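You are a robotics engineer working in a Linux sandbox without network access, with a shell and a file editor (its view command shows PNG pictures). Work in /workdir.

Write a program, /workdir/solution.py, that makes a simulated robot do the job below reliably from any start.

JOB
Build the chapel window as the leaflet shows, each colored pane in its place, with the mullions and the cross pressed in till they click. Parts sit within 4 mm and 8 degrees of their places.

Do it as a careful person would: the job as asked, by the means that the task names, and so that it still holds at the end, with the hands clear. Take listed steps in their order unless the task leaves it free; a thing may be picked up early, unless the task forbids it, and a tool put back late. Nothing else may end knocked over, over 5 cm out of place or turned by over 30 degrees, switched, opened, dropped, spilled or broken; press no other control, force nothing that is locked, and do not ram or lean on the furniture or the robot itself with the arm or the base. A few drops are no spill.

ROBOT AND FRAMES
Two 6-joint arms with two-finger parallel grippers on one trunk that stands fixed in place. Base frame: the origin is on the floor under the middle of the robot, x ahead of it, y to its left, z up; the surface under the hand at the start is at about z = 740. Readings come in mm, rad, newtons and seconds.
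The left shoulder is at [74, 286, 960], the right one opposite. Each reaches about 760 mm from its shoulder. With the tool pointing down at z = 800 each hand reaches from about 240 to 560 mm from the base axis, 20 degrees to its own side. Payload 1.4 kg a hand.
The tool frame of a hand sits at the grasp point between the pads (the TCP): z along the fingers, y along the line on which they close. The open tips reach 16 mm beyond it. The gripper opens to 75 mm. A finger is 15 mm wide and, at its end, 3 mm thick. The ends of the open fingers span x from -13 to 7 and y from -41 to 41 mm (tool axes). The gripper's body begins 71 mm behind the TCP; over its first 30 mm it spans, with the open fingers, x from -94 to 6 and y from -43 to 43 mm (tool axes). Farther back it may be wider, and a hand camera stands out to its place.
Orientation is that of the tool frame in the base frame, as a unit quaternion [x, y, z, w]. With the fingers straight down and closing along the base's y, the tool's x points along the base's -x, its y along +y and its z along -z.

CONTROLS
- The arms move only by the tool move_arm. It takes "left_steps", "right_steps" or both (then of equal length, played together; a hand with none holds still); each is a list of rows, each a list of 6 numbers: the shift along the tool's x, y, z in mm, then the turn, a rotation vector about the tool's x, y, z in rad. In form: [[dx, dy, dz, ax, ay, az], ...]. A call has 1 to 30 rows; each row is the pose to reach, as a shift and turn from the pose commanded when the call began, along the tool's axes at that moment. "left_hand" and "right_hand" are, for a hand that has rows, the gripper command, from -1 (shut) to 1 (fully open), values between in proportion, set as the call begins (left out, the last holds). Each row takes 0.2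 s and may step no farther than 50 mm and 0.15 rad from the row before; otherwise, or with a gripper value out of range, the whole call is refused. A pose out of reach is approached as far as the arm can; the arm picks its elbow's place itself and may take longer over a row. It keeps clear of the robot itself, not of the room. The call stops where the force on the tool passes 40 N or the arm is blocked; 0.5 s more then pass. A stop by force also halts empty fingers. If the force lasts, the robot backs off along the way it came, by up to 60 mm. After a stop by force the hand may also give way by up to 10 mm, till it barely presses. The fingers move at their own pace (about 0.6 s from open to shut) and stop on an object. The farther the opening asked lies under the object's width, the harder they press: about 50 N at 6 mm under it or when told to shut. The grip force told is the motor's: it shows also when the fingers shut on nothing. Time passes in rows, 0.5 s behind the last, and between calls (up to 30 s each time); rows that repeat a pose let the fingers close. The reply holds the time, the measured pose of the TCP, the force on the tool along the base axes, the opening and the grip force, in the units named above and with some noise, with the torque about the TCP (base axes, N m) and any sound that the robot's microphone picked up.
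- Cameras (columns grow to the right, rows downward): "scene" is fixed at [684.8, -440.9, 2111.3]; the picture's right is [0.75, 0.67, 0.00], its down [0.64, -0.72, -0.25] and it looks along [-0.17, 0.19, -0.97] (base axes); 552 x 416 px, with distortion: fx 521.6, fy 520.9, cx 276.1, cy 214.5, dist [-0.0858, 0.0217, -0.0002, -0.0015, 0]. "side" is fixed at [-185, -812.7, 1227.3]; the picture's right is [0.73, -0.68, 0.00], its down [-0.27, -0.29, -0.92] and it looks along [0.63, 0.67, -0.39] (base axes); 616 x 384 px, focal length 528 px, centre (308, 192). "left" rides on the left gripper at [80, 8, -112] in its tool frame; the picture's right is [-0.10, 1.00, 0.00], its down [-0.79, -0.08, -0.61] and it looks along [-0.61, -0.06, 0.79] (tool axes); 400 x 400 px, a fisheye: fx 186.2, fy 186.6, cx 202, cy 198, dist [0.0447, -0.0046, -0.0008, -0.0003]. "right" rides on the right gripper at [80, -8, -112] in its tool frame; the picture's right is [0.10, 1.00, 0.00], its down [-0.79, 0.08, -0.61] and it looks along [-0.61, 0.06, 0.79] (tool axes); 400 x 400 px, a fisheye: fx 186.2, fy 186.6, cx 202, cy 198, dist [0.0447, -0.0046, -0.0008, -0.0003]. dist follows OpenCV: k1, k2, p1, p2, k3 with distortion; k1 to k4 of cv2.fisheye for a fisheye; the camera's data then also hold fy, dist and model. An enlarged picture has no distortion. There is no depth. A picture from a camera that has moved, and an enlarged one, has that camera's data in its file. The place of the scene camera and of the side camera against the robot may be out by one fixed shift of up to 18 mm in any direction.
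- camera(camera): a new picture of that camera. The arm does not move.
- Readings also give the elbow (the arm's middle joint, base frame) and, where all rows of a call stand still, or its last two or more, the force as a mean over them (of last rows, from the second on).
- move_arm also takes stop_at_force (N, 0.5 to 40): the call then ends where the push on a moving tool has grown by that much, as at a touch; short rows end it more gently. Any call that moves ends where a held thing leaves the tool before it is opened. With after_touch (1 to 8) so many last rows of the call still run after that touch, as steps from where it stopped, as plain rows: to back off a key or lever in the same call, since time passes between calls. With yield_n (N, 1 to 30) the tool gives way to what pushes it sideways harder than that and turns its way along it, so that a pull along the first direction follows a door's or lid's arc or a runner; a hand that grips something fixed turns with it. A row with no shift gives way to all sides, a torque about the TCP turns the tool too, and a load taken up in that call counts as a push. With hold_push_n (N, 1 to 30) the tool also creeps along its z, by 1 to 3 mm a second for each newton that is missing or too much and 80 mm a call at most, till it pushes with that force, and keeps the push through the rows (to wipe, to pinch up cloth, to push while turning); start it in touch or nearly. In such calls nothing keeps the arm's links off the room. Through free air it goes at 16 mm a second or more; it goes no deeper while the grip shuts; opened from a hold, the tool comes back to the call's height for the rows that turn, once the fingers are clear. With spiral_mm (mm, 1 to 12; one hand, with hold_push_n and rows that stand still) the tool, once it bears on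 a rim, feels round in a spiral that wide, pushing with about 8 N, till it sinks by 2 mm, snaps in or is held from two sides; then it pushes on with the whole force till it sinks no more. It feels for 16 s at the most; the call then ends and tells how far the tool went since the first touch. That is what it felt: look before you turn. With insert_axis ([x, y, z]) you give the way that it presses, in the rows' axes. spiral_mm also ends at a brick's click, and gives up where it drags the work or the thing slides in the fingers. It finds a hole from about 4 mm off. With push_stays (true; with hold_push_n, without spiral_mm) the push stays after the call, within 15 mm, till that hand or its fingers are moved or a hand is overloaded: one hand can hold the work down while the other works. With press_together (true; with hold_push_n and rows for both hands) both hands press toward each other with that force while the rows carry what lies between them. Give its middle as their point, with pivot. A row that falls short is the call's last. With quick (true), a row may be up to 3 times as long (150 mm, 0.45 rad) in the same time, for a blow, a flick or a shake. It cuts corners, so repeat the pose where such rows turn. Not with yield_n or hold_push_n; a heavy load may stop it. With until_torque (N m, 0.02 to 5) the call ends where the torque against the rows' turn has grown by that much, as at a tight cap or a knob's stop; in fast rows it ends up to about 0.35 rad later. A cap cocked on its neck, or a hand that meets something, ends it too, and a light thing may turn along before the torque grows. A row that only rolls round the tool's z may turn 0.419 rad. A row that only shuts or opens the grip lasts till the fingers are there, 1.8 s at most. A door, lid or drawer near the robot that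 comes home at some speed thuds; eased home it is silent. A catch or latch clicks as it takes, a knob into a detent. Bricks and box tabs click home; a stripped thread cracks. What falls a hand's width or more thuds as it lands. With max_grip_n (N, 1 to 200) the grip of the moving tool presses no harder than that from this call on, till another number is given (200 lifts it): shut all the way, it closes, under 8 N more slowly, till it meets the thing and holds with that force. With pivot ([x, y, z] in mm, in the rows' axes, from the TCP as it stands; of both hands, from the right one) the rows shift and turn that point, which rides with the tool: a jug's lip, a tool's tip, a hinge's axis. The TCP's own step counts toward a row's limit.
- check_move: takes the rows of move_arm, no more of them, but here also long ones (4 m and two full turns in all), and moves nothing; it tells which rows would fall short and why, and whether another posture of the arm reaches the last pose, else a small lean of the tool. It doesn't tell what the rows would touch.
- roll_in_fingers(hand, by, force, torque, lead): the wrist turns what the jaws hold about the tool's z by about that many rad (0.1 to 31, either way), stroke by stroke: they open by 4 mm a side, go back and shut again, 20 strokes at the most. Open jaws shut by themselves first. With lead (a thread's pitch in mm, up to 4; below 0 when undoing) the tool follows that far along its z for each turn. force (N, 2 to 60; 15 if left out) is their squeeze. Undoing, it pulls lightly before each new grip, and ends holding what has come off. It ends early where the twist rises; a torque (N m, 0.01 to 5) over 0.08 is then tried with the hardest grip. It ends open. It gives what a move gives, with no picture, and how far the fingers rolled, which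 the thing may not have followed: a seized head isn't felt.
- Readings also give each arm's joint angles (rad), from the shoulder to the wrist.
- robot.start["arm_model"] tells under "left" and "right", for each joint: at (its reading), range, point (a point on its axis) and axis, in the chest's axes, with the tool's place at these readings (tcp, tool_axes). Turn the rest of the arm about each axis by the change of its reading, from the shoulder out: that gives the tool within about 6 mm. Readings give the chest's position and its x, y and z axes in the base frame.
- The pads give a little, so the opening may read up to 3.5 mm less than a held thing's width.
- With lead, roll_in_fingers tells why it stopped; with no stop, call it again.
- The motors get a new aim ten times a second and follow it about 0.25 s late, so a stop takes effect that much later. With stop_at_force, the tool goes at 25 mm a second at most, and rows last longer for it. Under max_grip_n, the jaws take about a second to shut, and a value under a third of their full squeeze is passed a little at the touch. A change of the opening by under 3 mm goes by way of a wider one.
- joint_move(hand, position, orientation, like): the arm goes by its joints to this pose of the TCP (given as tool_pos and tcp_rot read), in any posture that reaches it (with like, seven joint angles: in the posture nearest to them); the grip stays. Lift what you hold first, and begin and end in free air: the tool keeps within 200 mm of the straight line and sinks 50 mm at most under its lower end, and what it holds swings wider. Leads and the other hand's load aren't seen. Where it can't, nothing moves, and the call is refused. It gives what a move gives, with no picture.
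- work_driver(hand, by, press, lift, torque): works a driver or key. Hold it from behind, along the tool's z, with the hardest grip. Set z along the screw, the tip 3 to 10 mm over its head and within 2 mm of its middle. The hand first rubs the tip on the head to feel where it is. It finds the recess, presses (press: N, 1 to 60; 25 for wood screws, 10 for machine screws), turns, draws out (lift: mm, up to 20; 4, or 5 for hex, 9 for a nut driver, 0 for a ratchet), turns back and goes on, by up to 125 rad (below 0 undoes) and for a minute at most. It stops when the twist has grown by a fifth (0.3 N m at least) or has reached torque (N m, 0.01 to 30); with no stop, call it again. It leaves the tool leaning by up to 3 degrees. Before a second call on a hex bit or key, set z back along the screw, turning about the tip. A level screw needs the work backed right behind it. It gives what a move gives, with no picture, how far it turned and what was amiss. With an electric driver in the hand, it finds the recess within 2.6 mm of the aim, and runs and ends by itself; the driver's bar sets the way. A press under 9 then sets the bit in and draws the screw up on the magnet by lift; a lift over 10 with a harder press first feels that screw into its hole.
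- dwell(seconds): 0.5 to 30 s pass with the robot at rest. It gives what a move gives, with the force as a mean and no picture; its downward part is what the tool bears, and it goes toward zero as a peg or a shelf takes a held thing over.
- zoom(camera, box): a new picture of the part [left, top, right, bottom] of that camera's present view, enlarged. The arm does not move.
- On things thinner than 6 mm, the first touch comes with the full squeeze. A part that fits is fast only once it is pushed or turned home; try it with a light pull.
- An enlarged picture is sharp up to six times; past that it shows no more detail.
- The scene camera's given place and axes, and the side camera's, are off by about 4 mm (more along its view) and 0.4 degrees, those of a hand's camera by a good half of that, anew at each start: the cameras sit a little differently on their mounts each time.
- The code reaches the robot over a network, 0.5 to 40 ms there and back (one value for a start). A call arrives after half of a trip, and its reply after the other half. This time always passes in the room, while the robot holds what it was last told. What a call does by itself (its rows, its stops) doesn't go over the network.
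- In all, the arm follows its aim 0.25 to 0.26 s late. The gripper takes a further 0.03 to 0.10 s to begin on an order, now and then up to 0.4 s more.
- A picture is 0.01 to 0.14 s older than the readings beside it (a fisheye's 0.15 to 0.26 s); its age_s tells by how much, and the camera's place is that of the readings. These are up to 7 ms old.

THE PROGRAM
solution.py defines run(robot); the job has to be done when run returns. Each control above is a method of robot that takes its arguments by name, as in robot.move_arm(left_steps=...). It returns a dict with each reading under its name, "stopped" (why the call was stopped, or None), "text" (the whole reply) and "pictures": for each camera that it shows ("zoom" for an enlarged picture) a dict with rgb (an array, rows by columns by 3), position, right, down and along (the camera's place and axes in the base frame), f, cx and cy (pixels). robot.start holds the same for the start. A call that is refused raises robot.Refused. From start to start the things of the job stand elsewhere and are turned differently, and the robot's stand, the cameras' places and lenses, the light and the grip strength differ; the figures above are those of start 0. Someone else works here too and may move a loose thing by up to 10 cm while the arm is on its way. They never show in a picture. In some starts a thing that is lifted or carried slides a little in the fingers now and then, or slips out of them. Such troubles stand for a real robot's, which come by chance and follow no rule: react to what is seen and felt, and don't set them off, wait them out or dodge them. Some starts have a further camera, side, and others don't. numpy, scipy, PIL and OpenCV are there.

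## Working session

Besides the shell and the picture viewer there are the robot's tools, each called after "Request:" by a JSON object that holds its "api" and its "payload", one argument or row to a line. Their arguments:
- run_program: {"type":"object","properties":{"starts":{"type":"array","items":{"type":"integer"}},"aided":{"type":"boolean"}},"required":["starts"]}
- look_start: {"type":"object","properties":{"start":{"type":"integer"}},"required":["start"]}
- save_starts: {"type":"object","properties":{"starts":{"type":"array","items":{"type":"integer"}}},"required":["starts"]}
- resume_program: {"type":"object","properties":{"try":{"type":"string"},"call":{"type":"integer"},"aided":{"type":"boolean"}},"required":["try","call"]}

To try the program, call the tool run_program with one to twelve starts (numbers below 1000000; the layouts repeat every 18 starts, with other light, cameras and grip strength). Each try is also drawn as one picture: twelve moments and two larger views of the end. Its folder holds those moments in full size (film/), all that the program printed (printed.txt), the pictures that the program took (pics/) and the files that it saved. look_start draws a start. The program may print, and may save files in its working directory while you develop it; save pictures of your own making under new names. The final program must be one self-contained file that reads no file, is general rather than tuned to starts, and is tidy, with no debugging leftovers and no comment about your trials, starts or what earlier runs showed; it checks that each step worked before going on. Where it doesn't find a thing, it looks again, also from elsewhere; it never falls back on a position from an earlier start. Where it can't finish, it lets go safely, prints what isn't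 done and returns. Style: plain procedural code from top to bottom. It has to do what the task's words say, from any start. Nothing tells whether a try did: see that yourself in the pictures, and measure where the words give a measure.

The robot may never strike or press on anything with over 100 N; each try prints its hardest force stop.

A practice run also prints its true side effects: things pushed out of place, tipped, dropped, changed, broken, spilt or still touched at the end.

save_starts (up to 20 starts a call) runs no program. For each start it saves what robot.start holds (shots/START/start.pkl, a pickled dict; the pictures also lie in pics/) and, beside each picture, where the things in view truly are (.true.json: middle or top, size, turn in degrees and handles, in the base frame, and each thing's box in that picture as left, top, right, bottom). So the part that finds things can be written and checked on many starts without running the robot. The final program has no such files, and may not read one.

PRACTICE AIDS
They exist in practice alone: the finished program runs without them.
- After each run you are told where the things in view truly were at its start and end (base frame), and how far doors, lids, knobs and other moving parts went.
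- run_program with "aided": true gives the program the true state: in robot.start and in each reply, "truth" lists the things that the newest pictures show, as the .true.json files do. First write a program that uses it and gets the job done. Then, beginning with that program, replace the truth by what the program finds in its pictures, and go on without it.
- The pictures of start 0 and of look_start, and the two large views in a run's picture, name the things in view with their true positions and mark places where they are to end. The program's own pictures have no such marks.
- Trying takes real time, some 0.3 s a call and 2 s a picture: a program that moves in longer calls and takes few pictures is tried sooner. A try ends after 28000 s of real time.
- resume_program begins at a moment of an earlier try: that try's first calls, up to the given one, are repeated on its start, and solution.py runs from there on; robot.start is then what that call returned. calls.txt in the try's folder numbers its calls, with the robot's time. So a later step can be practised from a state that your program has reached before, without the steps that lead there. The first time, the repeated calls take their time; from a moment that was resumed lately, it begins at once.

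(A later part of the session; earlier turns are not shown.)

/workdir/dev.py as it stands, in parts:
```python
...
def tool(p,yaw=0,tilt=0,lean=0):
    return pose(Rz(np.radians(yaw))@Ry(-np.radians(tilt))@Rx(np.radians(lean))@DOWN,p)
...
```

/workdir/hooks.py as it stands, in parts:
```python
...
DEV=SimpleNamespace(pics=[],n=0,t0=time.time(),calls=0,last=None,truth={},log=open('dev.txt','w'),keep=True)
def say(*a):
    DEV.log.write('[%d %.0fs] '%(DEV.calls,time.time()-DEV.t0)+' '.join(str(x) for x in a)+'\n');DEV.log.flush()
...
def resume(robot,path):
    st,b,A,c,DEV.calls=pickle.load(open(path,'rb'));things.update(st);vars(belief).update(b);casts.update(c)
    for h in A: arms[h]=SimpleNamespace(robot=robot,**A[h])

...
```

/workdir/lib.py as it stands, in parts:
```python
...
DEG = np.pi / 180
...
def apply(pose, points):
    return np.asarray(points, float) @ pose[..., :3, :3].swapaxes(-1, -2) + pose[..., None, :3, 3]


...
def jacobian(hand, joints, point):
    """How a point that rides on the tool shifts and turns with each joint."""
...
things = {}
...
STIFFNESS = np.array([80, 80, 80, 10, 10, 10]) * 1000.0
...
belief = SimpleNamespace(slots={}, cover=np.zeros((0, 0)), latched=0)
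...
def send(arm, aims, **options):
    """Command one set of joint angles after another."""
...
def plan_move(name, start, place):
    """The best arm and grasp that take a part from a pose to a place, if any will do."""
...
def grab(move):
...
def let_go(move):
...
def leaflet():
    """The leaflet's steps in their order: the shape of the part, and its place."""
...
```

```bash
cd /workdir && cat src/p6_look.py hooks.py e3.py build.py ed.py vf.py
```

```text
# ---------------------------------------------------------------- keeping track of things and arms

TABLE_AREA = (200, 760, -600, 700)


def doubt(key, spread):
    """Grow the uncertainty of an arm's joint offsets or of a thing's pose."""
    if key not in belief.slots:
        belief.slots[key] = len(belief.cover) + np.arange(6)
        belief.cover = np.pad(belief.cover, (0, 6))
    rows = belief.slots[key]
    belief.cover[rows, rows] += np.square(spread)


def group(base):
    """A thing and all that stands on it."""
    return [name for name, thing in things.items() if thing["base"] == base]


def picture(arm):
    view = make_view(arm.hand, arm.robot.camera(camera=arm.hand)["pictures"][arm.hand])
    view["pose"] = arm.tool @ arm.mount
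    return view


def close_up(arm, view, points):
    """An enlarged picture of the part of a hand's view that holds the points."""
    pixels = project(view, points)
    half = np.clip(np.ptp(pixels, axis=0).max() / 2 + 8, 34, 110)
    middle = np.clip((pixels.min(0) + pixels.max(0)) / 2, half + 20, 380 - half)
    box = np.r_[middle - half, middle + half].tolist()
    zoom = make_view(arm.hand, arm.robot.zoom(camera=arm.hand, box=box)["pictures"]["zoom"])
    zoom["pose"] = view["pose"]
    return zoom


def sight(arm, base, views, turns=(0.0,), enough=0.5):
    """Fit a group to a hand's pictures, and share the correction between the things and the arms."""
    names, before, centre = group(base), things[base]["pose"], things[base]["pose"][:3, 3]
    doubt(arm.hand, [0.001] * 6)
    slopes = np.zeros((6, len(belief.cover)))
    slopes[:, belief.slots[base]] = np.eye(6)
    slopes[:, belief.slots[arm.hand]] = -jacobian(arm.hand, arm.joints, centre)
    expected = slopes @ belief.cover @ slopes.T + np.diag([0.5] * 3 + [0.001] * 3) ** 2
    fits = []
    for angle in turns:
        flip = before @ turn(Z, angle) @ inverse(before)
        move_things(names, flip)
        fits.append((*fit(names, views, centre, np.linalg.cholesky(expected)), flip))
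        move_things(names, inverse(flip))
    move, found, left, flip = max(fits, key=lambda result: result[1])
    if found < enough:
        return False
    move_things(names, flip)
    seen_from = inverse(move @ things[base]["pose"]) @ arm.tool
    gain = belief.cover @ slopes.T @ inverse(expected)
    change = gain @ step_between(shift(*centre), move @ shift(*centre))
    belief.cover += gain @ (left @ left.T - expected) @ gain.T
    for key, rows in belief.slots.items():
        if key in arms:
            arms[key].offset = arms[key].offset + change[rows]
        elif group(key):
            move_things(group(key), correction(change[rows], things[key]["pose"][:3, 3]))
    exact = joints_for(arm.hand, things[base]["pose"] @ seen_from) - arm.link
    arm.offset = exact if abs(exact - arm.offset).max() < 0.03 else arm.offset
    follow_arm(arm)
    for view in views:
        view["pose"] = arm.tool @ arm.mount
    return True


def refit(name, views, frame, spreads, enough=0.4):
    """Fit one part alone, free to shift and turn in a frame; a wider spread has to fit clearly better."""
    axes, best, most = np.kron(np.eye(2), frame[:3, :3]), None, enough - 0.04
    for spread in spreads:
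        move, found, _ = fit([name], views, frame[:3, 3], axes * spread)
        if found > most + 0.04:
            best, most = move, found
        if most > 0.95:
            break
    if best is not None:
        move_things([name], best)
    return best is not None


def find_mount(arm, view):
    """Correct the camera's place on the hand by where it sees the fingers."""
    names = [arm.hand + " finger+", arm.hand + " finger-"]
    move, found, _ = fit(names, [view], arm.tool[:3, 3], np.eye(6)[:, :3] * 2.5)
    if found > 0.5:
        arm.mount = inverse(move @ arm.tool) @ arm.tool @ arm.mount


# ---------------------------------------------------------------- finding the things

def rider(shape_name, pose):
    return {"shape": shape_name, "pose": pose}


KIT = {
    "plinth": {},
    "pane rack": {f"pane {k + 1}": rider("tinted pane", shift(x, y, RACK_FLOOR)) for k, (x, y) in enumerate(PANE_SLOTS)},
    "mullion rack": {f"mullion {k + 1}": rider("mullion", shift(x, y, RACK_FLOOR)) for k, (x, y) in enumerate(RACK_SOCKETS)},
    "gable": {},
    "holder": {"cross": rider("cross", shift(z=RACK_FLOOR))},
    "light 1": {},
    "light 2": {},
}
LOOK_ALIKE_TURNS = {"plinth": (0, np.pi), "holder": (0, np.pi / 2)}


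def places_for(base, view, count):
    """Where a picture may show a thing with what stands on it, leaving out places that are taken."""
    back = inverse(things[base]["pose"])
    members = [rider(things[name]["shape"], back @ things[name]["pose"]) for name in group(base)]
    yaws = [0.0] if kind_of(base) == "light" else np.arange(0, 180, 15 if base == "holder" else 5) * DEG
    places = [pose for _, pose in likely_places(view, members, TABLE_AREA, yaws, count + 4)]
    return [pose for pose in places if gaps(apply(pose, [(0, 0, 12)]), 0, [base, *SIDE])[0] > 5][:count]


def set_down(base, pose):
    move_things(group(base), pose @ inverse(things[base]["pose"]))


def scene_view(robot):
    return make_view("scene", robot.camera(camera="scene")["pictures"]["scene"])


def look_over(point, distance=290, swing=0.0):
    """Take a picture of a point with the hand that gets there best."""
    free = [arm for arm in arms.values() if not arm.held]
    arm = min(free, key=lambda arm: viewpoint(arm, point, distance, swing)[1] + abs(point[1] - 300 * SIDE[arm.hand]) / 300)
    joints, cost = viewpoint(arm, point, distance, swing)
    if not np.isfinite(cost):
        raise Trouble("no hand gets a view of the place")
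    travel(arm, joints)
    return arm, picture(arm)


def confirm(base):
    """Check from near by that a thing is about where it is believed to be."""
    doubt(base, [10, 10, 0, 0, 0, 0 if kind_of(base) == "light" else 0.06 + 0.15 * (base == "holder")])
    for swing in (0.0, 0.7):
        arm, view = look_over(things[base]["pose"][:3, 3] + [0, 0, 30], swing=swing)
        if sight(arm, base, [view], LOOK_ALIKE_TURNS.get(base, (0,))):
            return arm, view
    return None


def find_stands(view):
    """The leaflet's stand, and one that turns its back on the robot, rise behind the kit."""
    for name, facing in (("leaflet stand", -90), ("other stand", 90)):
        taken = [thing["pose"][:3, 3] for thing in things.values() if thing["shape"] == "stand"]
        yaws, fits = (facing + np.arange(-24, 25, 4)) * DEG, []
        for _, pose in likely_places(view, [rider("stand", np.eye(4))], (560, 950, -600, 700), yaws, 4, cell=8.0):
            if all(length(pose[:3, 3] - other) > 300 for other in taken):
                things[name] = {"shape": "stand", "pose": pose, "base": name}
                move, found, _ = fit([name], [view], pose[:3, 3], np.eye(6)[:, [0, 1, 5]] * [25, 25, 0.06])
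                fits.append((found, move @ pose))
        if fits:
            things[name]["pose"] = max(fits, key=lambda result: result[0])[1]


def name_panes(view):
    """Tell by its paint which pane stands in each slot of the rack."""
    paints = [paint for row in PANE_ROWS for paint in row]
    names = list(KIT["pane rack"])
    probes = [(x, 0, z) for x in range(-22, 23, 4) for z in (28, 33, 38)]
    pixels = np.array([project(view, apply(things[name]["pose"], probes)) for name in names])
    match = np.array([sample(paint_map(view, paint), pixels).mean(1) for paint in paints])
    for k, slot in zip(*linear_sum_assignment(-match)):
        things[names[slot]]["shape"] = paints[k] + " pane"
    return match[linear_sum_assignment(-match)]


def survey(robot):
    """Find the kit: roughly from above, with the arms parked, and then from near by."""
    for hand in SIDE:
        arms[hand] = make_arm(robot, hand)
        doubt(hand, [0.02, 0.02, 0.02, 0.04, 0.04, 0.04])
    things["shelf"] = {"shape": "shelf", "pose": np.eye(4), "base": "shelf"}
    note(robot.start)
    for arm in arms.values():
        view = make_view(arm.hand, robot.start["pictures"][arm.hand])
        learn_cast(view)
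        find_mount(arm, view)
        travel(arm, PARKED)
    view = scene_view(robot)
    learn_cast(view)
    find_stands(view)
    for base, riders in KIT.items():
        things[base] = {"shape": base.rstrip(" 12"), "pose": np.eye(4), "base": base}
        things.update({name: dict(part, base=base) for name, part in riders.items()})
        doubt(base, [0] * 6)
        set_down(base, places_for(base, view, 1)[0])
    for base in KIT:
        seen = confirm(base)
        say(base, seen is not None)
        if base == "pane rack":
            say(name_panes(seen[1]))
# ---- development hooks
import pickle,time,sys,os
np.set_printoptions(precision=2,suppress=True,linewidth=220)
DEV=SimpleNamespace(pics=[],n=0,t0=time.time(),calls=0,last=None,truth={},log=open('dev.txt','w'),keep=True)
def say(*a):
    DEV.log.write('[%d %.0fs] '%(DEV.calls,time.time()-DEV.t0)+' '.join(str(x) for x in a)+'\n');DEV.log.flush()
def state(): return {k:dict(v) for k,v in things.items()}
def overlay(view,names,k=2):
    im=cv2.resize(view['rgb'].astype(np.uint8)[:,:,::-1],None,fx=k,fy=k,interpolation=cv2.INTER_CUBIC)
    e=visible_edges(view,names,900)
    if len(e['at']):
        u=project(view,e['at']);o,c=edge_offsets(view,e,u,2)
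        for p,oo,cc,cr,sc in zip(u,o,c,e['crease'],e['scale']):
            good=cc>.3 and abs(oo)<.4+2*np.hypot(.3,.15*sc)
            cv2.circle(im,tuple(int(round(((x+.5)*k-.5)*8)) for x in p),7,((255,255,0) if good else (255,0,255)) if cr else ((0,255,0) if good else (0,0,255)),-1,cv2.LINE_AA,3)
    return im
_fit=fit
def fit(names,views,centre,spread,search=True):
    st=state();r=_fit(names,views,centre,spread,search);DEV.n+=1
    tw=step_between(shift(*centre),r[0]@shift(*centre))
    say('  fit#%d'%DEV.n,names[0],len(views),'found %.2f'%r[1],'move',tw[:3].round(1),(tw[3:]/DEG).round(1))
    vs=[]
    for v in views:
        if 'id' not in v:
            v['id']=len(DEV.pics);DEV.pics.append(1);cv2.imwrite('view%03d.png'%v['id'],v['rgb'].astype(np.uint8)[:,:,::-1])
        vs.append({k:x for k,x in v.items() if k not in('rgb','maps')})
    with open('fits.pkl','ab') as f: pickle.dump(dict(n=DEV.n,names=names,views=vs,centre=centre,spread=spread,state=st,casts=dict(casts),result=r),f)
    return r
class Spy:
    def __init__(s,robot): s.r=robot;s.start=robot.start;s.Refused=robot.Refused
    def __getattr__(s,k):
        def f(**a):
            DEV.calls+=1;r=getattr(s.r,k)(**a)
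            for t in r.get('truth') or []: DEV.truth.setdefault(t['name'],[]).append(t)
            if r.get('heard') or r.get('stopped'): say('   !!',k,r.get('heard'),r.get('stopped'))
            for key in r:
                if 'out of reach' in key: say('   !!',key,r[key])
            DEV.last=r;return r
        return f
def guarded(f):
    def run(robot):
        import traceback
        try: f(Spy(robot))
        except BaseException: say(traceback.format_exc())
        pickle.dump({'state':state(),'truth':{k:v[-6:] for k,v in DEV.truth.items()}},open('end.pkl','wb'))
    return run
def checkpoint(k):
    A={h:{a:b for a,b in vars(x).items() if a!='robot'} for h,x in arms.items()}
    pickle.dump((state(),vars(belief),A,dict(casts),DEV.calls),open('ck%02d.pkl'%k,'wb'));say('checkpoint',k,'call',DEV.calls)
def resume(robot,path):
    st,b,A,c,DEV.calls=pickle.load(open(path,'rb'));things.update(st);vars(belief).update(b);casts.update(c)
    for h in A: arms[h]=SimpleNamespace(robot=robot,**A[h])

_settle=settle;_drive=drive
def settle(arm,goal,tip,*a,**k):
    DEV.goal=(goal,tip);DEV.trail=[]
    try: _settle(arm,goal,tip,*a,**k)
    finally: DEV.goal=None;say('    settle',a,' '.join(DEV.trail))
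def drive(arm,*a,**k):
    _drive(arm,*a,**k)
    if getattr(DEV,'goal',None):
        g,t=DEV.goal;d=apply(arm.tool,[t])[0]-apply(g,[t])[0]
        DEV.trail.append('(%.1f %.1f %.1f|%.1f)'%(*d,length(step_between(g,arm.tool)[3:])/DEG))
FROM=None
def snapshot(robot,tag):
    for cam in ('scene','left','right'):
        p=robot.camera(camera=cam)['pictures'][cam];cv2.imwrite('tr_%s_%s.png'%(tag,cam),p['rgb'][:,:,::-1])
@guarded
def run(robot):
    if FROM: resume(robot,'/workdir/runs/%s/ck%02d.pkl'%FROM)
    else: survey(robot)
    steps=leaflet();placed={}
    for k,(shape_name,place) in enumerate(steps):
        if FROM and k<FROM[1]: continue
        checkpoint(k)
        for attempt in range(2):
            names=[n for n,t in things.items() if t['shape']==shape_name and t['base']!='plinth']
            move=min((plan_move(n,things[n]['pose'],place) for n in names),key=lambda m:m.cost)
            say('=====',shape_name,'cost %.2f'%move.cost)
            if not np.isfinite(move.cost): break
            say(move.name,move.arm.hand,move.width,'tilt %.0f'%(np.arccos(-move.grasp[2,2])/DEG))
            try:
                pick(move);put(move);placed[k]=move.name
                if 'pane' in shape_name and belief.latched<4:
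                    for j in (2+(k-6)%3,3+(k-6)%3):
                        if belief.latched<4: reseat(placed[j],steps[j][1],4)
                if shape_name=='gable' and belief.latched<4: reseat('gable',place,4)
                if shape_name=='cross':
                    for _ in range(2):
                        if belief.latched<5: reseat('cross',place,5)
                break
            except Trouble as e:
                say('TROUBLE',e);arm=move.arm;snapshot(robot,'%d_%d'%(k,attempt))
                was=arm.held;arm.held=None;resync(arm);set_fingers(arm,70);slide(arm,shift(z=40)@arm.tool)
                travel(arm,PARKED);snapshot(robot,'%d_%db'%(k,attempt))
                if was:
                    if 'mullion' in was: return
                    del things[was];break
                base=things[move.name]['base'];v=scene_view(robot)
                set_down(base,places_for(base,v,1)[0]);say('confirm',confirm(base) is not None)
    for arm in arms.values(): travel(arm,PARKED)
    say('END latched',belief.latched)
import glob,sys
def text(): return ''.join(open(f).read() for f in sorted(glob.glob('/workdir/src/p*.py')))
if __name__=='__main__':
    open('/workdir/lib.py','w').write(text())
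    if len(sys.argv)>1:
        open('/workdir/solution.py','w').write(text()+''.join('\n\n'+open(f).read() for f in sys.argv[1:] if f!='final'))
def sub(p,a,b,n=1):
    p='/workdir/'+p;s=open(p).read();assert a in s,(p,a);open(p,'w').write(s.replace(a,b) if n==0 else s.replace(a,b,n))
def between(p,a,b,new):
    p='/workdir/'+p;s=open(p).read();i=s.index(a);j=s.index(b,i) if b else len(s);open(p,'w').write(s[:i]+new+s[j:])
# vf.py run n[:view] ... -> v/a.png
exec(open('off.py').read())
F=fits(sys.argv[1]);ims=[]
for a in sys.argv[2:]:
    plain=a.endswith('p');a=a.rstrip('p')
    n,k=(a+':0').split(':')[:2];r=F[int(n)];v=restore(r)[int(k)]
    im=overlay(v,r['names'],2) if not plain else v['rgb'][:,:,::-1].astype(np.uint8)
    im=cv2.resize(im,(int(im.shape[1]*620/im.shape[0]),620),interpolation=cv2.INTER_AREA if not plain else cv2.INTER_CUBIC)
    cv2.putText(im,a,(5,20),0,.7,(0,255,255),2);ims.append(im)
mont(ims,'v/a.png',min(3,len(ims)) if len(ims)!=4 else 2)
```

View /workdir/runs/022_start11/film.png

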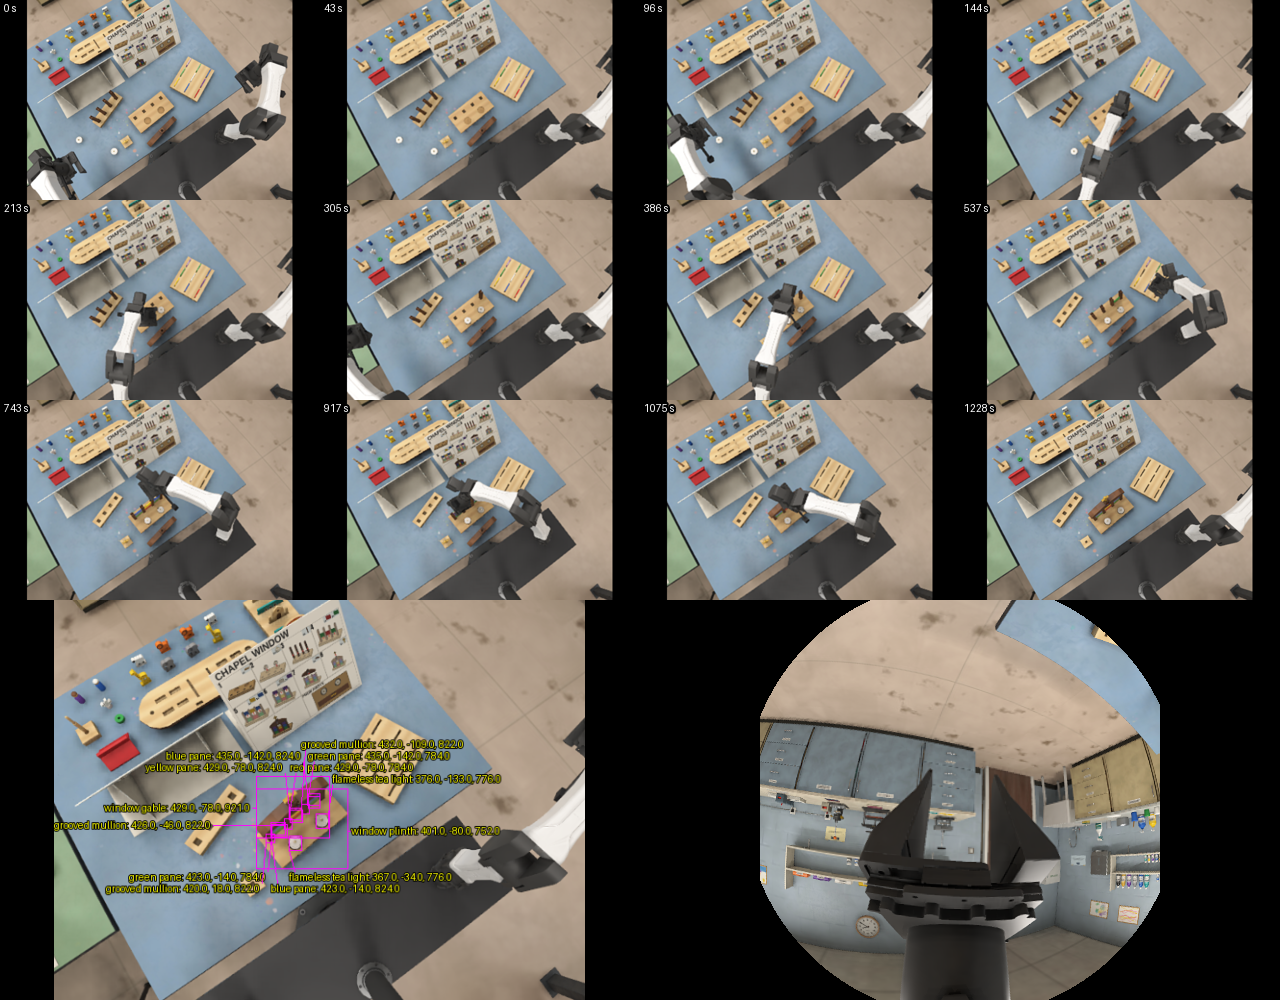

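```bash
cd /workdir && grep -E "=====|!!|push|relaxed|placed|down|reseat|closed| at |over" runs/022_start11/dev.txt | cut -c1-150 | sed -n 1,400p | awk 'NR>12' | head -230
```

```text
[84 277s] at -2.0 [-0.52  0.6  -1.14] [-0.4  0.4 -0.1]
[85 280s] at -5.0 [-0.03 -0.15 -4.05] [-1.1  1.7 -0.3]
[89 288s] placed light 2 [ 0.57 -0.02  1.28  0.   -0.    0.01] latched 0
[89 288s] ===== mullion cost 0.59
[101 324s] closed 15.2 [-0.96 -0.12 -0.34 -0.    0.    0.  ]
[114 368s] over [ 0.21 -0.16  2.28] [ 0.5 -0.7 -1.3]
[115 371s] at -2.0 [ 1.57 -0.65 -1.29] [-0.2  0.7 -1. ]
[116 374s] at -5.0 [ 1.15 -1.44 -4.85] [ 0.8  0.9 -0.4]
[117 379s] down [ 1.31 -2.04  1.93] [-2.6 -0.9  0.9]
[118 381s]    !! move_arm snap None
[118 381s] push 2 [-1.9 -0.3  1.7] 1
[119 385s] relaxed [ 0.4  0.7 -2.4] 1
[123 394s] placed mullion 1 [-0.14 -0.26 -0.4   0.02  0.   -0.01] latched 1
[123 394s] ===== mullion cost 0.54
[133 423s] closed 16.8 [-1.01 -0.03 -0.62  0.    0.    0.  ]
[144 456s] over [-0.27  0.39  2.34] [-0.5  0.7 -0.5]
[145 459s] at -2.0 [-0.52  1.75 -2.44] [-1.8  1.1 -1.2]
[146 463s] at -5.0 [-2.26  0.8  -3.07] [ 1.2 -0.5 -0.8]
[147 467s] down [-2.26  1.23  1.5 ] [ 0.   1.  -0.2]
[148 470s]    !! move_arm snap None
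[148 470s] push 2 [-0.1 -0.1  2.4] 2
[149 474s] relaxed [-1.   0.4 -1.8] 2
[153 482s] placed mullion 3 [-0.29  0.03 -0.41 -0.   -0.01 -0.01] latched 2
[153 482s] ===== mullion cost 0.23
[162 503s] closed 15.2 [-0.53 -0.05 -0.26 -0.   -0.    0.  ]
[177 546s] over [-0.    0.09  1.84] [ 0.7 -2.   0.4]
[178 549s] at -2.0 [-0.02  0.   -2.81] [ 2.6 -3.2  1. ]
[179 552s] at -5.0 [-0.36 -0.24 -4.61] [ 2.1 -4.   1.6]
[180 557s] down [-0.73 -0.5   1.34] [-0.5  1.2  0.6]
[181 560s]    !! move_arm snap None
[181 560s] push 2 [ 2.8 -2.8  3.9] 3
[182 564s] relaxed [ 0.8 -0.9  0.4] 3
[186 571s] placed mullion 4 [-0.04 -0.44 -0.59  0.01  0.   -0.  ] latched 3
[186 571s] ===== mullion cost 0.41
[193 585s] closed 15.3 [-0.53 -0.76 -0.01 -0.   -0.01 -0.01]
[204 615s] over [-0.39 -0.44  2.49] [ 0.8 -1.2  0.3]
[205 618s] at -2.0 [ 0.55  0.73 -2.76] [ 1.  -0.6  0.6]
[206 621s] at -5.0 [-0.58  0.07 -4.86] [1.8 0.  0.9]
[207 626s] down [-0.46 -0.1   1.22] [-0.1 -0.2  0.7]
[208 629s]    !! move_arm snap None
[208 629s] push 2 [ 0.1 -0.5  2.3] 4
[209 632s] relaxed [ 0.8 -0.8 -0.6] 4
[213 639s] placed mullion 2 [ 0.23  0.03  0.02  0.   -0.   -0.  ] latched 4
[213 639s] ===== green pane cost 0.03
[225 668s] closed 55.5 [ 0.61  0.22  0.63 -0.    0.    0.  ]
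[236 698s] over [-0.42 -0.13  1.57] [ 0.2  0.9 -0.1]
[240 705s] placed pane 2 [ 0.   -0.02 -0.7   0.    0.    0.  ] latched 4
[240 705s] ===== red pane cost 0.03
[246 720s] closed 55.6 [ 0.82 -0.02  1.04 -0.01  0.01  0.  ]
[256 749s] over [-0.32  0.3   2.76] [ 0.7 -0.1 -0.6]
[260 756s] placed pane 9 [-0.   -0.07 -1.84  0.01  0.    0.  ] latched 4
[260 756s] ===== green pane cost 0.17
[266 771s] closed 55.3 [-0.08 -0.06 -0.21  0.   -0.    0.  ]
[281 813s] over [-0.29  0.32  1.48] [-1.  -0.6 -0.8]
[285 822s] placed pane 4 [-0.    0.03 -1.1   0.    0.    0.  ] latched 4
[285 822s] ===== blue pane cost 0.03
[290 834s] closed 55.3 [-0.67 -0.12 -1.57  0.   -0.   -0.  ]
[299 858s] over [ 0.45 -0.15  2.05] [1.  0.1 0. ]
[303 866s] placed pane 6 [-0.   -0.43 -0.1  -0.01 -0.    0.  ] latched 4
[303 866s] ===== yellow pane cost 0.03
[309 878s] closed 55.6 [-0.29 -0.35 -0.82  0.   -0.    0.  ]
[321 910s] over [-0.13  0.24  1.14] [-0.3 -1.  -0.8]
[325 917s] placed pane 3 [-0.    0.19  0.97 -0.   -0.    0.  ] latched 4
[325 917s] ===== blue pane cost 0.17
[331 931s] closed 55.6 [-0.04 -0.54  0.56 -0.    0.   -0.  ]
[345 966s] over [ 0.4  -0.54  2.2 ] [ 2.6  2.5 -0.5]
[349 973s] placed pane 7 [-0.   -0.23 -0.02 -0.01 -0.   -0.  ] latched 4
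[349 973s] ===== purple pane cost 0.03
[356 987s] closed 55.2 [-0.44 -0.62  0.58 -0.    0.   -0.  ]
[365 1013s] over [-0.42  0.07  2.52] [-0.4 -1.  -0.1]
[369 1020s] placed pane 8 [ 0.    0.19  0.01  0.01 -0.01 -0.01] latched 4
[369 1020s] ===== white pane cost 0.03
[376 1033s] closed 55.0 [-0.58 -0.46  0.19 -0.    0.    0.  ]
[385 1059s]    !! move_arm pop None
[385 1059s] over [-0.11  0.2   0.99] [-2.3  0.1 -1.4]
[389 1067s] placed pane 5 [-0.    1.01  1.28 -0.   -0.    0.  ] latched 3
[389 1067s] reseat mullion 3 0.36354922854463745
[396 1083s]    !! move_arm pop None
[396 1083s] closed 17.2 [-0.87 -0.76 -1.1   0.    0.   -0.  ]
[397 1086s]    !! move_arm snap None
[397 1086s] push 2 [-0.5  0.3  1. ] 3
[398 1089s] push 4 [-0.9  1.1  4.1] 3
[399 1092s] push 6 [-1.9 -1.   5.2] 3
[400 1095s] push 9 [-2.5  0.1  8. ] 3
[401 1098s] push 12 [-2.8 -0.3 11.4] 3
[402 1101s] push 16 [-2.3 -0.3 16.5] 3
[403 1104s] push 20 [-1.2  0.5 19.9] 3
[404 1106s] push 24 [-2.3  0.2 22.7] 3
[405 1112s]    !! move_arm pop None
[405 1112s] relaxed [ 1.2  0.8 -0.1] 2
[409 1120s] placed mullion 3 [ 0.17  0.86  3.74  0.01 -0.   -0.05] latched 2
[409 1120s] reseat mullion 4 0.324532925199433
[416 1133s]    !! move_arm snap None
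[416 1133s] closed 17.0 [-0.34  0.08 -0.21 -0.01 -0.    0.  ]
[417 1136s] push 2 [-2.  -0.8  2. ] 3
[418 1138s] push 4 [1.7 1.1 6.1] 3
[419 1141s] push 6 [-2.3 -0.9  5.9] 3
[420 1144s] push 9 [-1.5  0.1  8.7] 3
[421 1147s] push 12 [-0.8 -0.1 12. ] 3
[422 1150s] push 16 [-2.3 -0.8 15.6] 3
[423 1152s] push 20 [-0.3 -0.9 20.7] 3
[424 1155s] push 24 [-1.4 -1.  23. ] 3
[425 1160s] relaxed [0.  0.8 0.4] 3
[429 1168s] placed mullion 4 [ 0.32  0.48  0.71  0.    0.   -0.01] latched 3
[429 1168s] ===== purple pane cost 0.17
[437 1190s] closed 55.3 [-0.34 -0.27 -0.51 -0.   -0.01  0.  ]
[447 1226s] over [ 0.25 -0.08  0.93] [ 1.  -0.6  0.1]
[451 1236s] placed pane 1 [-0.    0.8   0.45  0.01 -0.01 -0.  ] latched 3
[451 1236s] reseat mullion 4 0.324532925199433
[459 1258s]    !! move_arm pop None
[459 1259s] closed 17.1 [-0.18 -0.99 -0.58  0.    0.01 -0.  ]
[460 1262s]    !! move_arm snap None
[460 1262s] push 2 [-2.2 -0.6  2.5] 3
[461 1266s] push 4 [-0.7 -1.1  4.7] 3
[462 1269s] push 6 [-3.6 -1.3  5.8] 3
[463 1272s] push 9 [-0.3  0.6  9.4] 3
[464 1276s] push 12 [-1.8 -0.4 11.9] 3
[465 1279s] push 16 [ 0.  -0.6 15. ] 3
[466 1283s] push 20 [-0.7  0.4 19.2] 3
[467 1286s] push 24 [-0.6  0.4 23.6] 3
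[468 1291s] relaxed [3.8 1.2 1. ] 3
[472 1299s] placed mullion 4 [ 0.35  0.33 -0.04  0.    0.   -0.02] latched 3
[472 1299s] reseat mullion 2 0.18490658503988658
[481 1330s] closed 16.9 [ 0.27  0.27 -0.31  0.    0.   -0.  ]
[482 1333s] push 2 [-0.2 -0.9  2.6] 3
[483 1336s] push 4 [ 2.3 -0.8  5.5] 3
[484 1339s] push 6 [ 0.9 -1.1  7. ] 3
[485 1342s] push 9 [0.2 0.3 9.4] 3
[486 1346s] push 12 [ 0.  -0.1 13. ] 3
[487 1349s] push 16 [ 2.1 -0.4 18. ] 3
[488 1352s] push 20 [ 0.1  0.5 18.8] 3
[489 1356s] push 24 [-1.9  0.9 22.3] 3
[490 1363s]    !! move_arm pop None
[490 1363s] relaxed [ 1.8 -0.9  0.4] 2
[494 1371s] placed mullion 2 [-0.3  -0.25 -0.17 -0.   -0.    0.  ] latched 2
[494 1371s] ===== gable cost 0.12
[504 1401s] closed 27.6 [-0.52  0.01 -0.23  0.    0.    0.  ]
[513 1431s] over [ 0.23 -0.36  2.06] [ 0.  -0.4 -2.3]
[514 1433s] at -2.0 [ 0.07 -0.9   0.01] [-1.   0.  -1.8]
[515 1437s]    !! move_arm pop None
[515 1437s] at -5.0 [ 0.26 -0.62 -3.53] [-1.5 -1.7 -1.6]
[519 1445s] placed gable [ 1.49  0.16  0.53 -0.02 -0.   -0.  ] latched 1
[519 1445s] reseat gable 0.17453292519943298
[525 1457s] closed 27.6 [ 0.82  0.31 -0.63  0.    0.    0.  ]
[526 1460s] push 2 [0.6 0.4 2.1] 1
[527 1463s] push 4 [-0.3 -1.1  4.3] 1
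[528 1467s] push 6 [0.3 1.3 7.2] 1
[529 1471s] push 9 [0.4 0.7 8. ] 1
[530 1474s]    !! move_arm snap None
[530 1474s] push 12 [ 0.2  0.  11. ] 2
[531 1478s] push 16 [-0.2  0.5 16. ] 2
[532 1483s] push 20 [-0.2  0.6 18.8] 2
[533 1488s]    !! move_arm snap None
[533 1488s] push 24 [-0.7 -0.8 20.8] 3
[534 1494s]    !! move_arm pop, pop None
[534 1494s] relaxed [-0.2 -0.4  0. ] 1
[538 1501s] placed gable [ 0.86 -0.55  0.2  -0.02  0.    0.  ] latched 1
[538 1501s] ===== cross cost 0.33
[548 1521s] closed 37.0 [-0.28  0.24 -0.4  -0.    0.   -0.  ]
[560 1555s] over [0.07 0.17 1.84] [0.5 1.2 0.7]
[561 1558s] at -2.0 [-0.79  0.05 -0.87] [1.5 2.1 0.3]
[562 1563s]    !! move_arm pop None
[562 1563s] at -5.0 [-0.09 -0.75 -6.88] [-1.4 -1.4 -2.6]
[563 1570s] down [-0.46  0.16  2.65] [-0.3 -0.6 -0.8]
[564 1574s]    !! move_arm snap None
[564 1574s] push 2 [2.  0.5 2.3] 1
[565 1579s] push 4 [-0.7 -0.2  2.2] 1
[566 1583s] push 6 [0.1 0.2 5.1] 1
[567 1586s]    !! move_arm snap, snap None
[567 1586s] push 9 [-1.3 -0.1  7.7] 3
[568 1590s]    !! move_arm pop, pop, snap None
[568 1590s] push 12 [-1.2 -0.9 11.1] 2
[569 1595s] push 16 [-2.7 -2.3 12.6] 2
[570 1599s]    !! move_arm pop None
[570 1599s] push 20 [-0.1 -0.3 18.2] 1
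[571 1604s] push 24 [ 0.6 -0.2 23.5] 1
[572 1611s]    !! move_arm snap None
[572 1611s] relaxed [-0.3  0.5  0.4] 2
[576 1620s] placed cross [ 0.25  0.64  1.05 -0.   -0.    0.01] latched 2
[576 1620s] reseat cross 0.32235439732938687
[582 1635s]    !! move_arm pop, snap None
[582 1635s] closed 37.3 [ 0.12  0.75 -0.62 -0.    0.01 -0.  ]
[583 1639s] push 2 [2.5 0.9 1.9] 2
[584 1643s]    !! move_arm pop None
[584 1643s] push 4 [1.3 0.6 4.5] 1
[585 1646s] push 6 [1.2 0.9 6.9] 1
[586 1650s]    !! move_arm snap None
[586 1650s] push 9 [1.2 0.3 9.5] 2
[587 1654s]    !! move_arm pop, snap None
[587 1654s] push 12 [-0.2 -0.4 11.5] 2
[588 1658s]    !! move_arm snap, pop, snap None
[588 1658s] push 16 [-0.4 -0.6 16.1] 3
[589 1662s]    !! move_arm pop, pop None
[589 1662s] push 20 [-0.3  0.1 19.6] 1
[590 1666s] push 24 [-0.2  1.7 21.1] 1
[591 1674s] relaxed [-1.1 -0.3  1. ] 1
[595 1684s] placed cross [ 0.14  0.69  0.79 -0.   -0.    0.01] latched 1
[595 1684s] reseat cross 0.3259098266704284
[600 1697s] closed 36.6 [-0.49  0.17 -1.21 -0.   -0.01 -0.  ]
[601 1700s] push 2 [-0.5  0.7  1.8] 1
[602 1703s] push 4 [2.  0.7 4.3] 1
[603 1707s]    !! move_arm snap None
[603 1707s] push 6 [2.1 1.6 8.2] 2
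[604 1712s]    !! move_arm pop, snap None
[604 1712s] push 9 [-2.2 -0.7  8.3] 2
[605 1716s]    !! move_arm pop, snap None
[605 1716s] push 12 [ 0.9  0.9 13.5] 2
[606 1721s]    !! move_arm pop None
[606 1721s] push 16 [-2.3 -1.6 13.7] 1
[607 1725s] push 20 [-0.8 -0.8 20.5] 1
[608 1730s] push 24 [-0.8  0.  21.2] 1
[609 1739s] relaxed [-0.1  0.6  0.4] 1
[613 1748s] placed cross [-0.51  0.34  0.38 -0.    0.    0.02] latched 1
```

```bash
cd /workdir && grep checkpoint runs/022_start11/dev.txt | tr '\n' ' ' && cat > e6.py <<'EOF'
def wrench(arm, point, w, base):
    send(arm, [base + jacobian(arm.hand, arm.joints, point).T @ np.array(w,float) / STIFFNESS]*3)
@guarded
def run(robot):
    resume(robot,'/workdir/runs/022_start11/ck06.pkl')
    steps=leaflet()
    R=things['plinth']['pose'][:3,:3]
    for name,j in (('mullion 1',2),('mullion 4',4)):
        place=steps[j][1]
        move=plan_move(name,things[name]['pose'],place);move.twist=np.eye(4);arm=move.arm
        say('=====',name,move.cost,arm.hand,move.width,'tilt %.0f'%(np.arccos(-move.grasp[2,2])/DEG))
        grab(move);p=apply(things[name]['pose'],[(0,0,135)])[0]
        base=arm.read+arm.sag;t0=arm.tool.copy()
        def resnap():
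            for f in (0,1,2,3,4,5,6,8,10):
                if belief.latched>=4: break
                wrench(arm,p,[0,0,-f,0,0,0],base);say(' down',f,R.T@arm.force,belief.latched,R.T@(arm.tool[:3,3]-t0[:3,3]))
            wrench(arm,p,[0]*6,base);say(' zero',R.T@arm.force,belief.latched)
        resnap()
        tests=[('x',np.r_[R[:,0],0,0,0],0,(.5,1,1.5,2,2.5,3,4,5,6)),('-y',np.r_[-R[:,1],0,0,0],0,(.5,1,1.5,2,2.5,3,4,5,6)),
               ('-x+down',np.r_[-R[:,0],0,0,0],6,(.5,1,1.5,2,2.5,3,4,5,6)),('y+down',np.r_[R[:,1],0,0,0],6,(.5,1,1.5,2,2.5,3,4,5,6)),
               ('twist',np.r_[0,0,0,0,0,100.],0,(1,1.5,2,3,4,5,6)),('up',np.r_[0,0,1.,0,0,0],0,(2,4,6,8,10,12,15,18))]
        for tag,d,down,fs in tests:
            if belief.latched<4: say('NOT LATCHED');break
            for f in fs:
                wrench(arm,p,d*f+[0,0,-down,0,0,0],base);say(tag,f,R.T@arm.force,R.T@DEV.last[arm.hand+'_ft_torque'],belief.latched,R.T@(arm.tool[:3,3]-t0[:3,3]))
                if belief.latched<4: break
            resnap()
        wrench(arm,p,[0,0,-3,0,0,0],base)
        let_go(move)
    say('END',belief.latched)
EOF
python3 build.py hooks.py e6.py
```

```text
[30 120s] checkpoint 0 call 30 [62 211s] checkpoint 1 call 62 [89 288s] checkpoint 2 call 89 [123 394s] checkpoint 3 call 123 [153 482s] checkpoint 4 call 153 [186 571s] checkpoint 5 call 186 [213 639s] checkpoint 6 call 213 [240 705s] checkpoint 7 call 240 [260 756s] checkpoint 8 call 260 [285 822s] checkpoint 9 call 285 [303 866s] checkpoint 10 call 303 [325 917s] checkpoint 11 call 325 [349 973s] checkpoint 12 call 349 [369 1020s] checkpoint 13 call 369 [429 1168s] checkpoint 14 call 429 [494 1371s] checkpoint 15 call 494 [538 1501s] checkpoint 16 call 538 
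```

Request:
{"api": "resume_program", "payload": {
  "try": "022_start11",
  "call": 213,
  "aided": true
}}

```text
start 11: the program ran to its end; ended at 571 s after 74 calls; force stops 0; side effects: none; picture: runs/023_start11/film.png
truly, at the start (base frame, mm): window plinth middle [403.0, -83.0, 752.0], turned 95.0 degrees; flameless tea light middle [333.0, 219.0, 758.0], turned -120.0 degrees; flameless tea light middle [504.0, 356.0, 758.0], turned -174.0 degrees; green pane middle [463.0, -478.0, 766.0], turned -66.0 degrees; red pane middle [337.0, -371.0, 766.0], turned -66.0 degrees; green pane middle [496.0, -381.0, 766.0], turned -66.0 degrees; blue pane middle [399.0, -507.0, 766.0], turned -66.0 degrees; yellow pane middle [465.0, -313.0, 766.0], turned -66.0 degrees; blue pane middle [401.0, -342.0, 766.0], turned -66.0 degrees; purple pane middle [527.0, -449.0, 766.0], turned -66.0 degrees; white pane middle [432.0, -410.0, 766.0], turned -66.0 degrees; purple pane middle [368.0, -439.0, 766.0], turned -66.0 degrees; window gable middle [272.0, -69.0, 775.0], turned 101.0 degrees; grooved mullion middle [531.0, 201.0, 820.0], turned -69.0 degrees; grooved mullion middle [551.0, 149.0, 820.0], turned -69.0 degrees; grooved mullion middle [571.0, 97.0, 820.0], turned -69.0 degrees
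truly, at the end (base frame, mm): window plinth middle [403.0, -85.0, 752.0], turned 95.0 degrees; flameless tea light middle [370.0, -38.0, 776.0], turned 114.0 degrees; flameless tea light middle [376.0, -137.0, 776.0], turned 139.0 degrees; green pane middle [463.0, -478.0, 766.0], turned -66.0 degrees; red pane middle [337.0, -371.0, 766.0], turned -66.0 degrees; green pane middle [496.0, -381.0, 766.0], turned -66.0 degrees; blue pane middle [399.0, -507.0, 766.0], turned -66.0 degrees; yellow pane middle [465.0, -313.0, 766.0], turned -66.0 degrees; blue pane middle [401.0, -342.0, 766.0], turned -66.0 degrees; purple pane middle [527.0, -449.0, 766.0], turned -66.0 degrees; white pane middle [432.0, -410.0, 766.0], turned -66.0 degrees; purple pane middle [368.0, -439.0, 766.0], turned -66.0 degrees; window gable middle [272.0, -69.0, 775.0], turned 101.0 degrees; grooved mullion middle [429.0, -50.0, 823.0], turned -85.0 degrees; grooved mullion middle [434.0, -114.0, 824.0], turned -85.0 degrees; grooved mullion middle [423.0, 13.0, 823.0], turned -85.0 degrees
```

```bash
cd /workdir && grep -vE "fit#|settle" runs/023_start11/dev.txt | cut -c1-150
```

```text
[213 481s] ===== mullion 1 0.034906585039886584 right 16 tilt 24
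[222 506s] closed 15.1 [ 1.09  0.07  0.21 -0.    0.    0.  ]
[223 508s]  zero [ 1.71 -3.43  0.3 ] 4
[224 510s] x 0.5 [-1.36  1.27 -0.3 ] [-0.01  0.02 -0.1 ] 4 [ 0.23 -0.4   0.23]
[225 512s] x 1 [-1.4  -0.74 -0.  ] [-0.04  0.07 -0.04] 4 [ 0.52 -0.26  0.15]
[226 514s]    !! move_arm pop None
[226 514s] x 1.5 [-1.5   0.08 -0.2 ] [0.01 0.1  0.  ] 3 [ 0.83  0.11 -0.  ]
[227 516s]    !! move_arm snap None
[227 516s]  down 0 [-0.13 -0.29  0.1 ] 4 [ 0.88 -0.08  0.11]
[228 518s]  zero [ 0.02 -0.71  0.1 ] 4
[229 520s]    !! move_arm pop None
[229 520s] -y 0.5 [ 0.56 -0.37  0.5 ] [ 0.07  0.   -0.  ] 3 [ 0.92 -0.25  0.03]
[230 522s]  down 0 [ 1.08 -2.75  0.1 ] 3 [ 0.87 -0.05  0.09]
[231 524s]    !! move_arm snap None
[231 524s]  down 1 [ 0.19  0.78 -0.2 ] 4 [ 0.86 -0.01  0.1 ]
[232 526s]  zero [-0.5   0.87  0.1 ] 4
[233 528s] -x+down 0.5 [-0.5   0.87  5.6 ] [-0.11  0.02 -0.06] 4 [ 0.58  0.74 -0.15]
[234 530s] -x+down 1 [ 0.59 -0.98  5.5 ] [-0.06 -0.   -0.06] 4 [ 0.38  0.64 -0.2 ]
[235 532s] -x+down 1.5 [ 1.11 -0.84  5.2 ] [-0.08  0.02 -0.08] 4 [ 0.35  0.54 -0.13]
[236 534s] -x+down 2 [ 2.25 -1.38  5.2 ] [-0.02 -0.01 -0.07] 4 [ 0.06  0.43 -0.1 ]
[237 537s] -x+down 2.5 [0.46 0.45 4.4 ] [-0.05 -0.03 -0.02] 4 [ 0.06  0.41 -0.09]
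[238 539s] -x+down 3 [2.14 0.25 4.9 ] [-0.13  0.02 -0.03] 4 [-0.16  0.37 -0.11]
[239 542s] -x+down 4 [3.33 1.72 3.3 ] [-0.14 -0.06  0.03] 4 [-0.19  0.21 -0.09]
[240 544s] -x+down 5 [ 4.19 -0.3   5.4 ] [-0.06 -0.01 -0.02] 4 [-0.51  0.14 -0.08]
[241 546s] -x+down 6 [ 4.83 -1.68  5.6 ] [-0.12 -0.25 -0.06] 4 [-0.74  0.29 -0.37]
[242 549s]  zero [-0.74  2.2   0.2 ] 4
[243 552s] y+down 0.5 [ 0.09 -0.92  4.8 ] [-0.09  0.07  0.02] 4 [-0.23  0.57 -0.36]
[244 554s] y+down 1 [ 0.19 -0.12  4.1 ] [-0.15  0.11 -0.01] 4 [-0.25  0.64 -0.41]
[245 556s] y+down 1.5 [ 0.18 -1.03  5.9 ] [-0.08  0.07 -0.01] 4 [-0.31  0.92 -0.41]
[246 558s] y+down 2 [ 0.36 -2.86  5.  ] [-0.08  0.13  0.01] 4 [-0.4   1.28 -0.69]
[247 560s] y+down 2.5 [-0.07 -3.11  4.5 ] [-0.1   0.09 -0.05] 4 [-0.52  1.79 -0.83]
[248 562s] y+down 3 [ 0.4  -3.37  4.5 ] [-0.09  0.11 -0.02] 4 [-0.64  2.28 -0.95]
[249 564s] y+down 4 [ 0.45 -4.69  6.  ] [-0.06  0.04 -0.01] 4 [-0.82  3.01 -1.11]
[250 567s] y+down 5 [-0.29 -3.29  5.6 ] [-0.24  0.11 -0.02] 4 [-0.93  3.42 -1.17]
[251 569s] y+down 6 [-0.22 -3.5   5.8 ] [-0.29  0.08 -0.04] 4 [-1.02  3.77 -1.22]
[252 572s]  zero [-0.17  1.13  0.4 ] 4
[253 574s]    !! move_arm pop None
[253 574s] twist 1 [ 0.22  0.17 -0.7 ] [ 0.    0.02 -0.08] 3 [-0.03  0.37 -0.27]
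[254 576s]    !! move_arm snap None
[254 576s]  down 0 [ 0.64 -0.58 -0.  ] 4 [-0.02  0.34 -0.3 ]
[255 578s]  zero [0.72 0.12 0.6 ] 4
[256 580s] up 2 [ 0.52  0.95 -2.7 ] [ 0.    0.01 -0.06] 4 [ 0.04  0.08 -0.12]
[257 582s] up 4 [ 0.18  0.68 -3.2 ] [ 0.09  0.08 -0.07] 4 [ 0.17 -0.09 -0.19]
[258 585s]    !! move_arm pop None
[258 585s] up 6 [-0.75  1.3  -3.7 ] [ 0.12 -0.02 -0.01] 3 [ 0.36 -0.87  0.13]
[259 587s]    !! move_arm snap None
[259 587s]  down 0 [0.22 0.98 0.5 ] 4 [ 0.16 -0.06  0.12]
[260 589s]    !! move_arm pop None
[260 589s]  zero [-0.99  1.02  0.  ] 3
[265 600s] placed mullion 1 [-0.08 -0.4  -0.63  0.01  0.   -0.  ] latched 3
[265 600s] ===== mullion 4 0.034906585039886584 right 16 tilt 24
[272 615s]    !! move_arm pop None
[272 615s] closed 15.5 [-0.38  0.62 -0.73  0.   -0.01 -0.  ]
[273 617s]  down 0 [-0.27  0.23 -0.2 ] 2 [-0.15  0.33 -0.21]
[274 619s]  down 1 [ 0.86 -1.21  0.3 ] 2 [-0.18  0.39 -0.27]
[275 622s]  down 2 [-0.17 -0.58  0.9 ] 2 [-0.24  0.49 -0.38]
[276 624s]    !! move_arm snap None
[276 624s]  down 3 [ 0.64 -0.58  3.6 ] 3 [-0.34  0.64 -0.49]
[277 626s]  down 4 [-1.33  2.37  3.  ] 3 [-0.38  0.72 -0.4 ]
[278 628s]  down 5 [-0.01 -0.1   4.8 ] 3 [-0.37  0.69 -0.58]
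[279 630s]  down 6 [-0.99  1.83  4.3 ] 3 [-0.41  0.77 -0.78]
[280 633s]  down 8 [ 0.03 -1.41  8.3 ] 3 [-0.71  1.14 -0.83]
[281 636s]  down 10 [ 0.74 -2.2   9.6 ] 3 [-0.86  1.39 -1.18]
[282 639s]  zero [-1.03  2.34  0.5 ] 3
[282 639s] NOT LATCHED
[287 648s] placed mullion 4 [ 0.25 -0.44 -0.18 -0.    0.    0.01] latched 3
[287 648s] END 3
```

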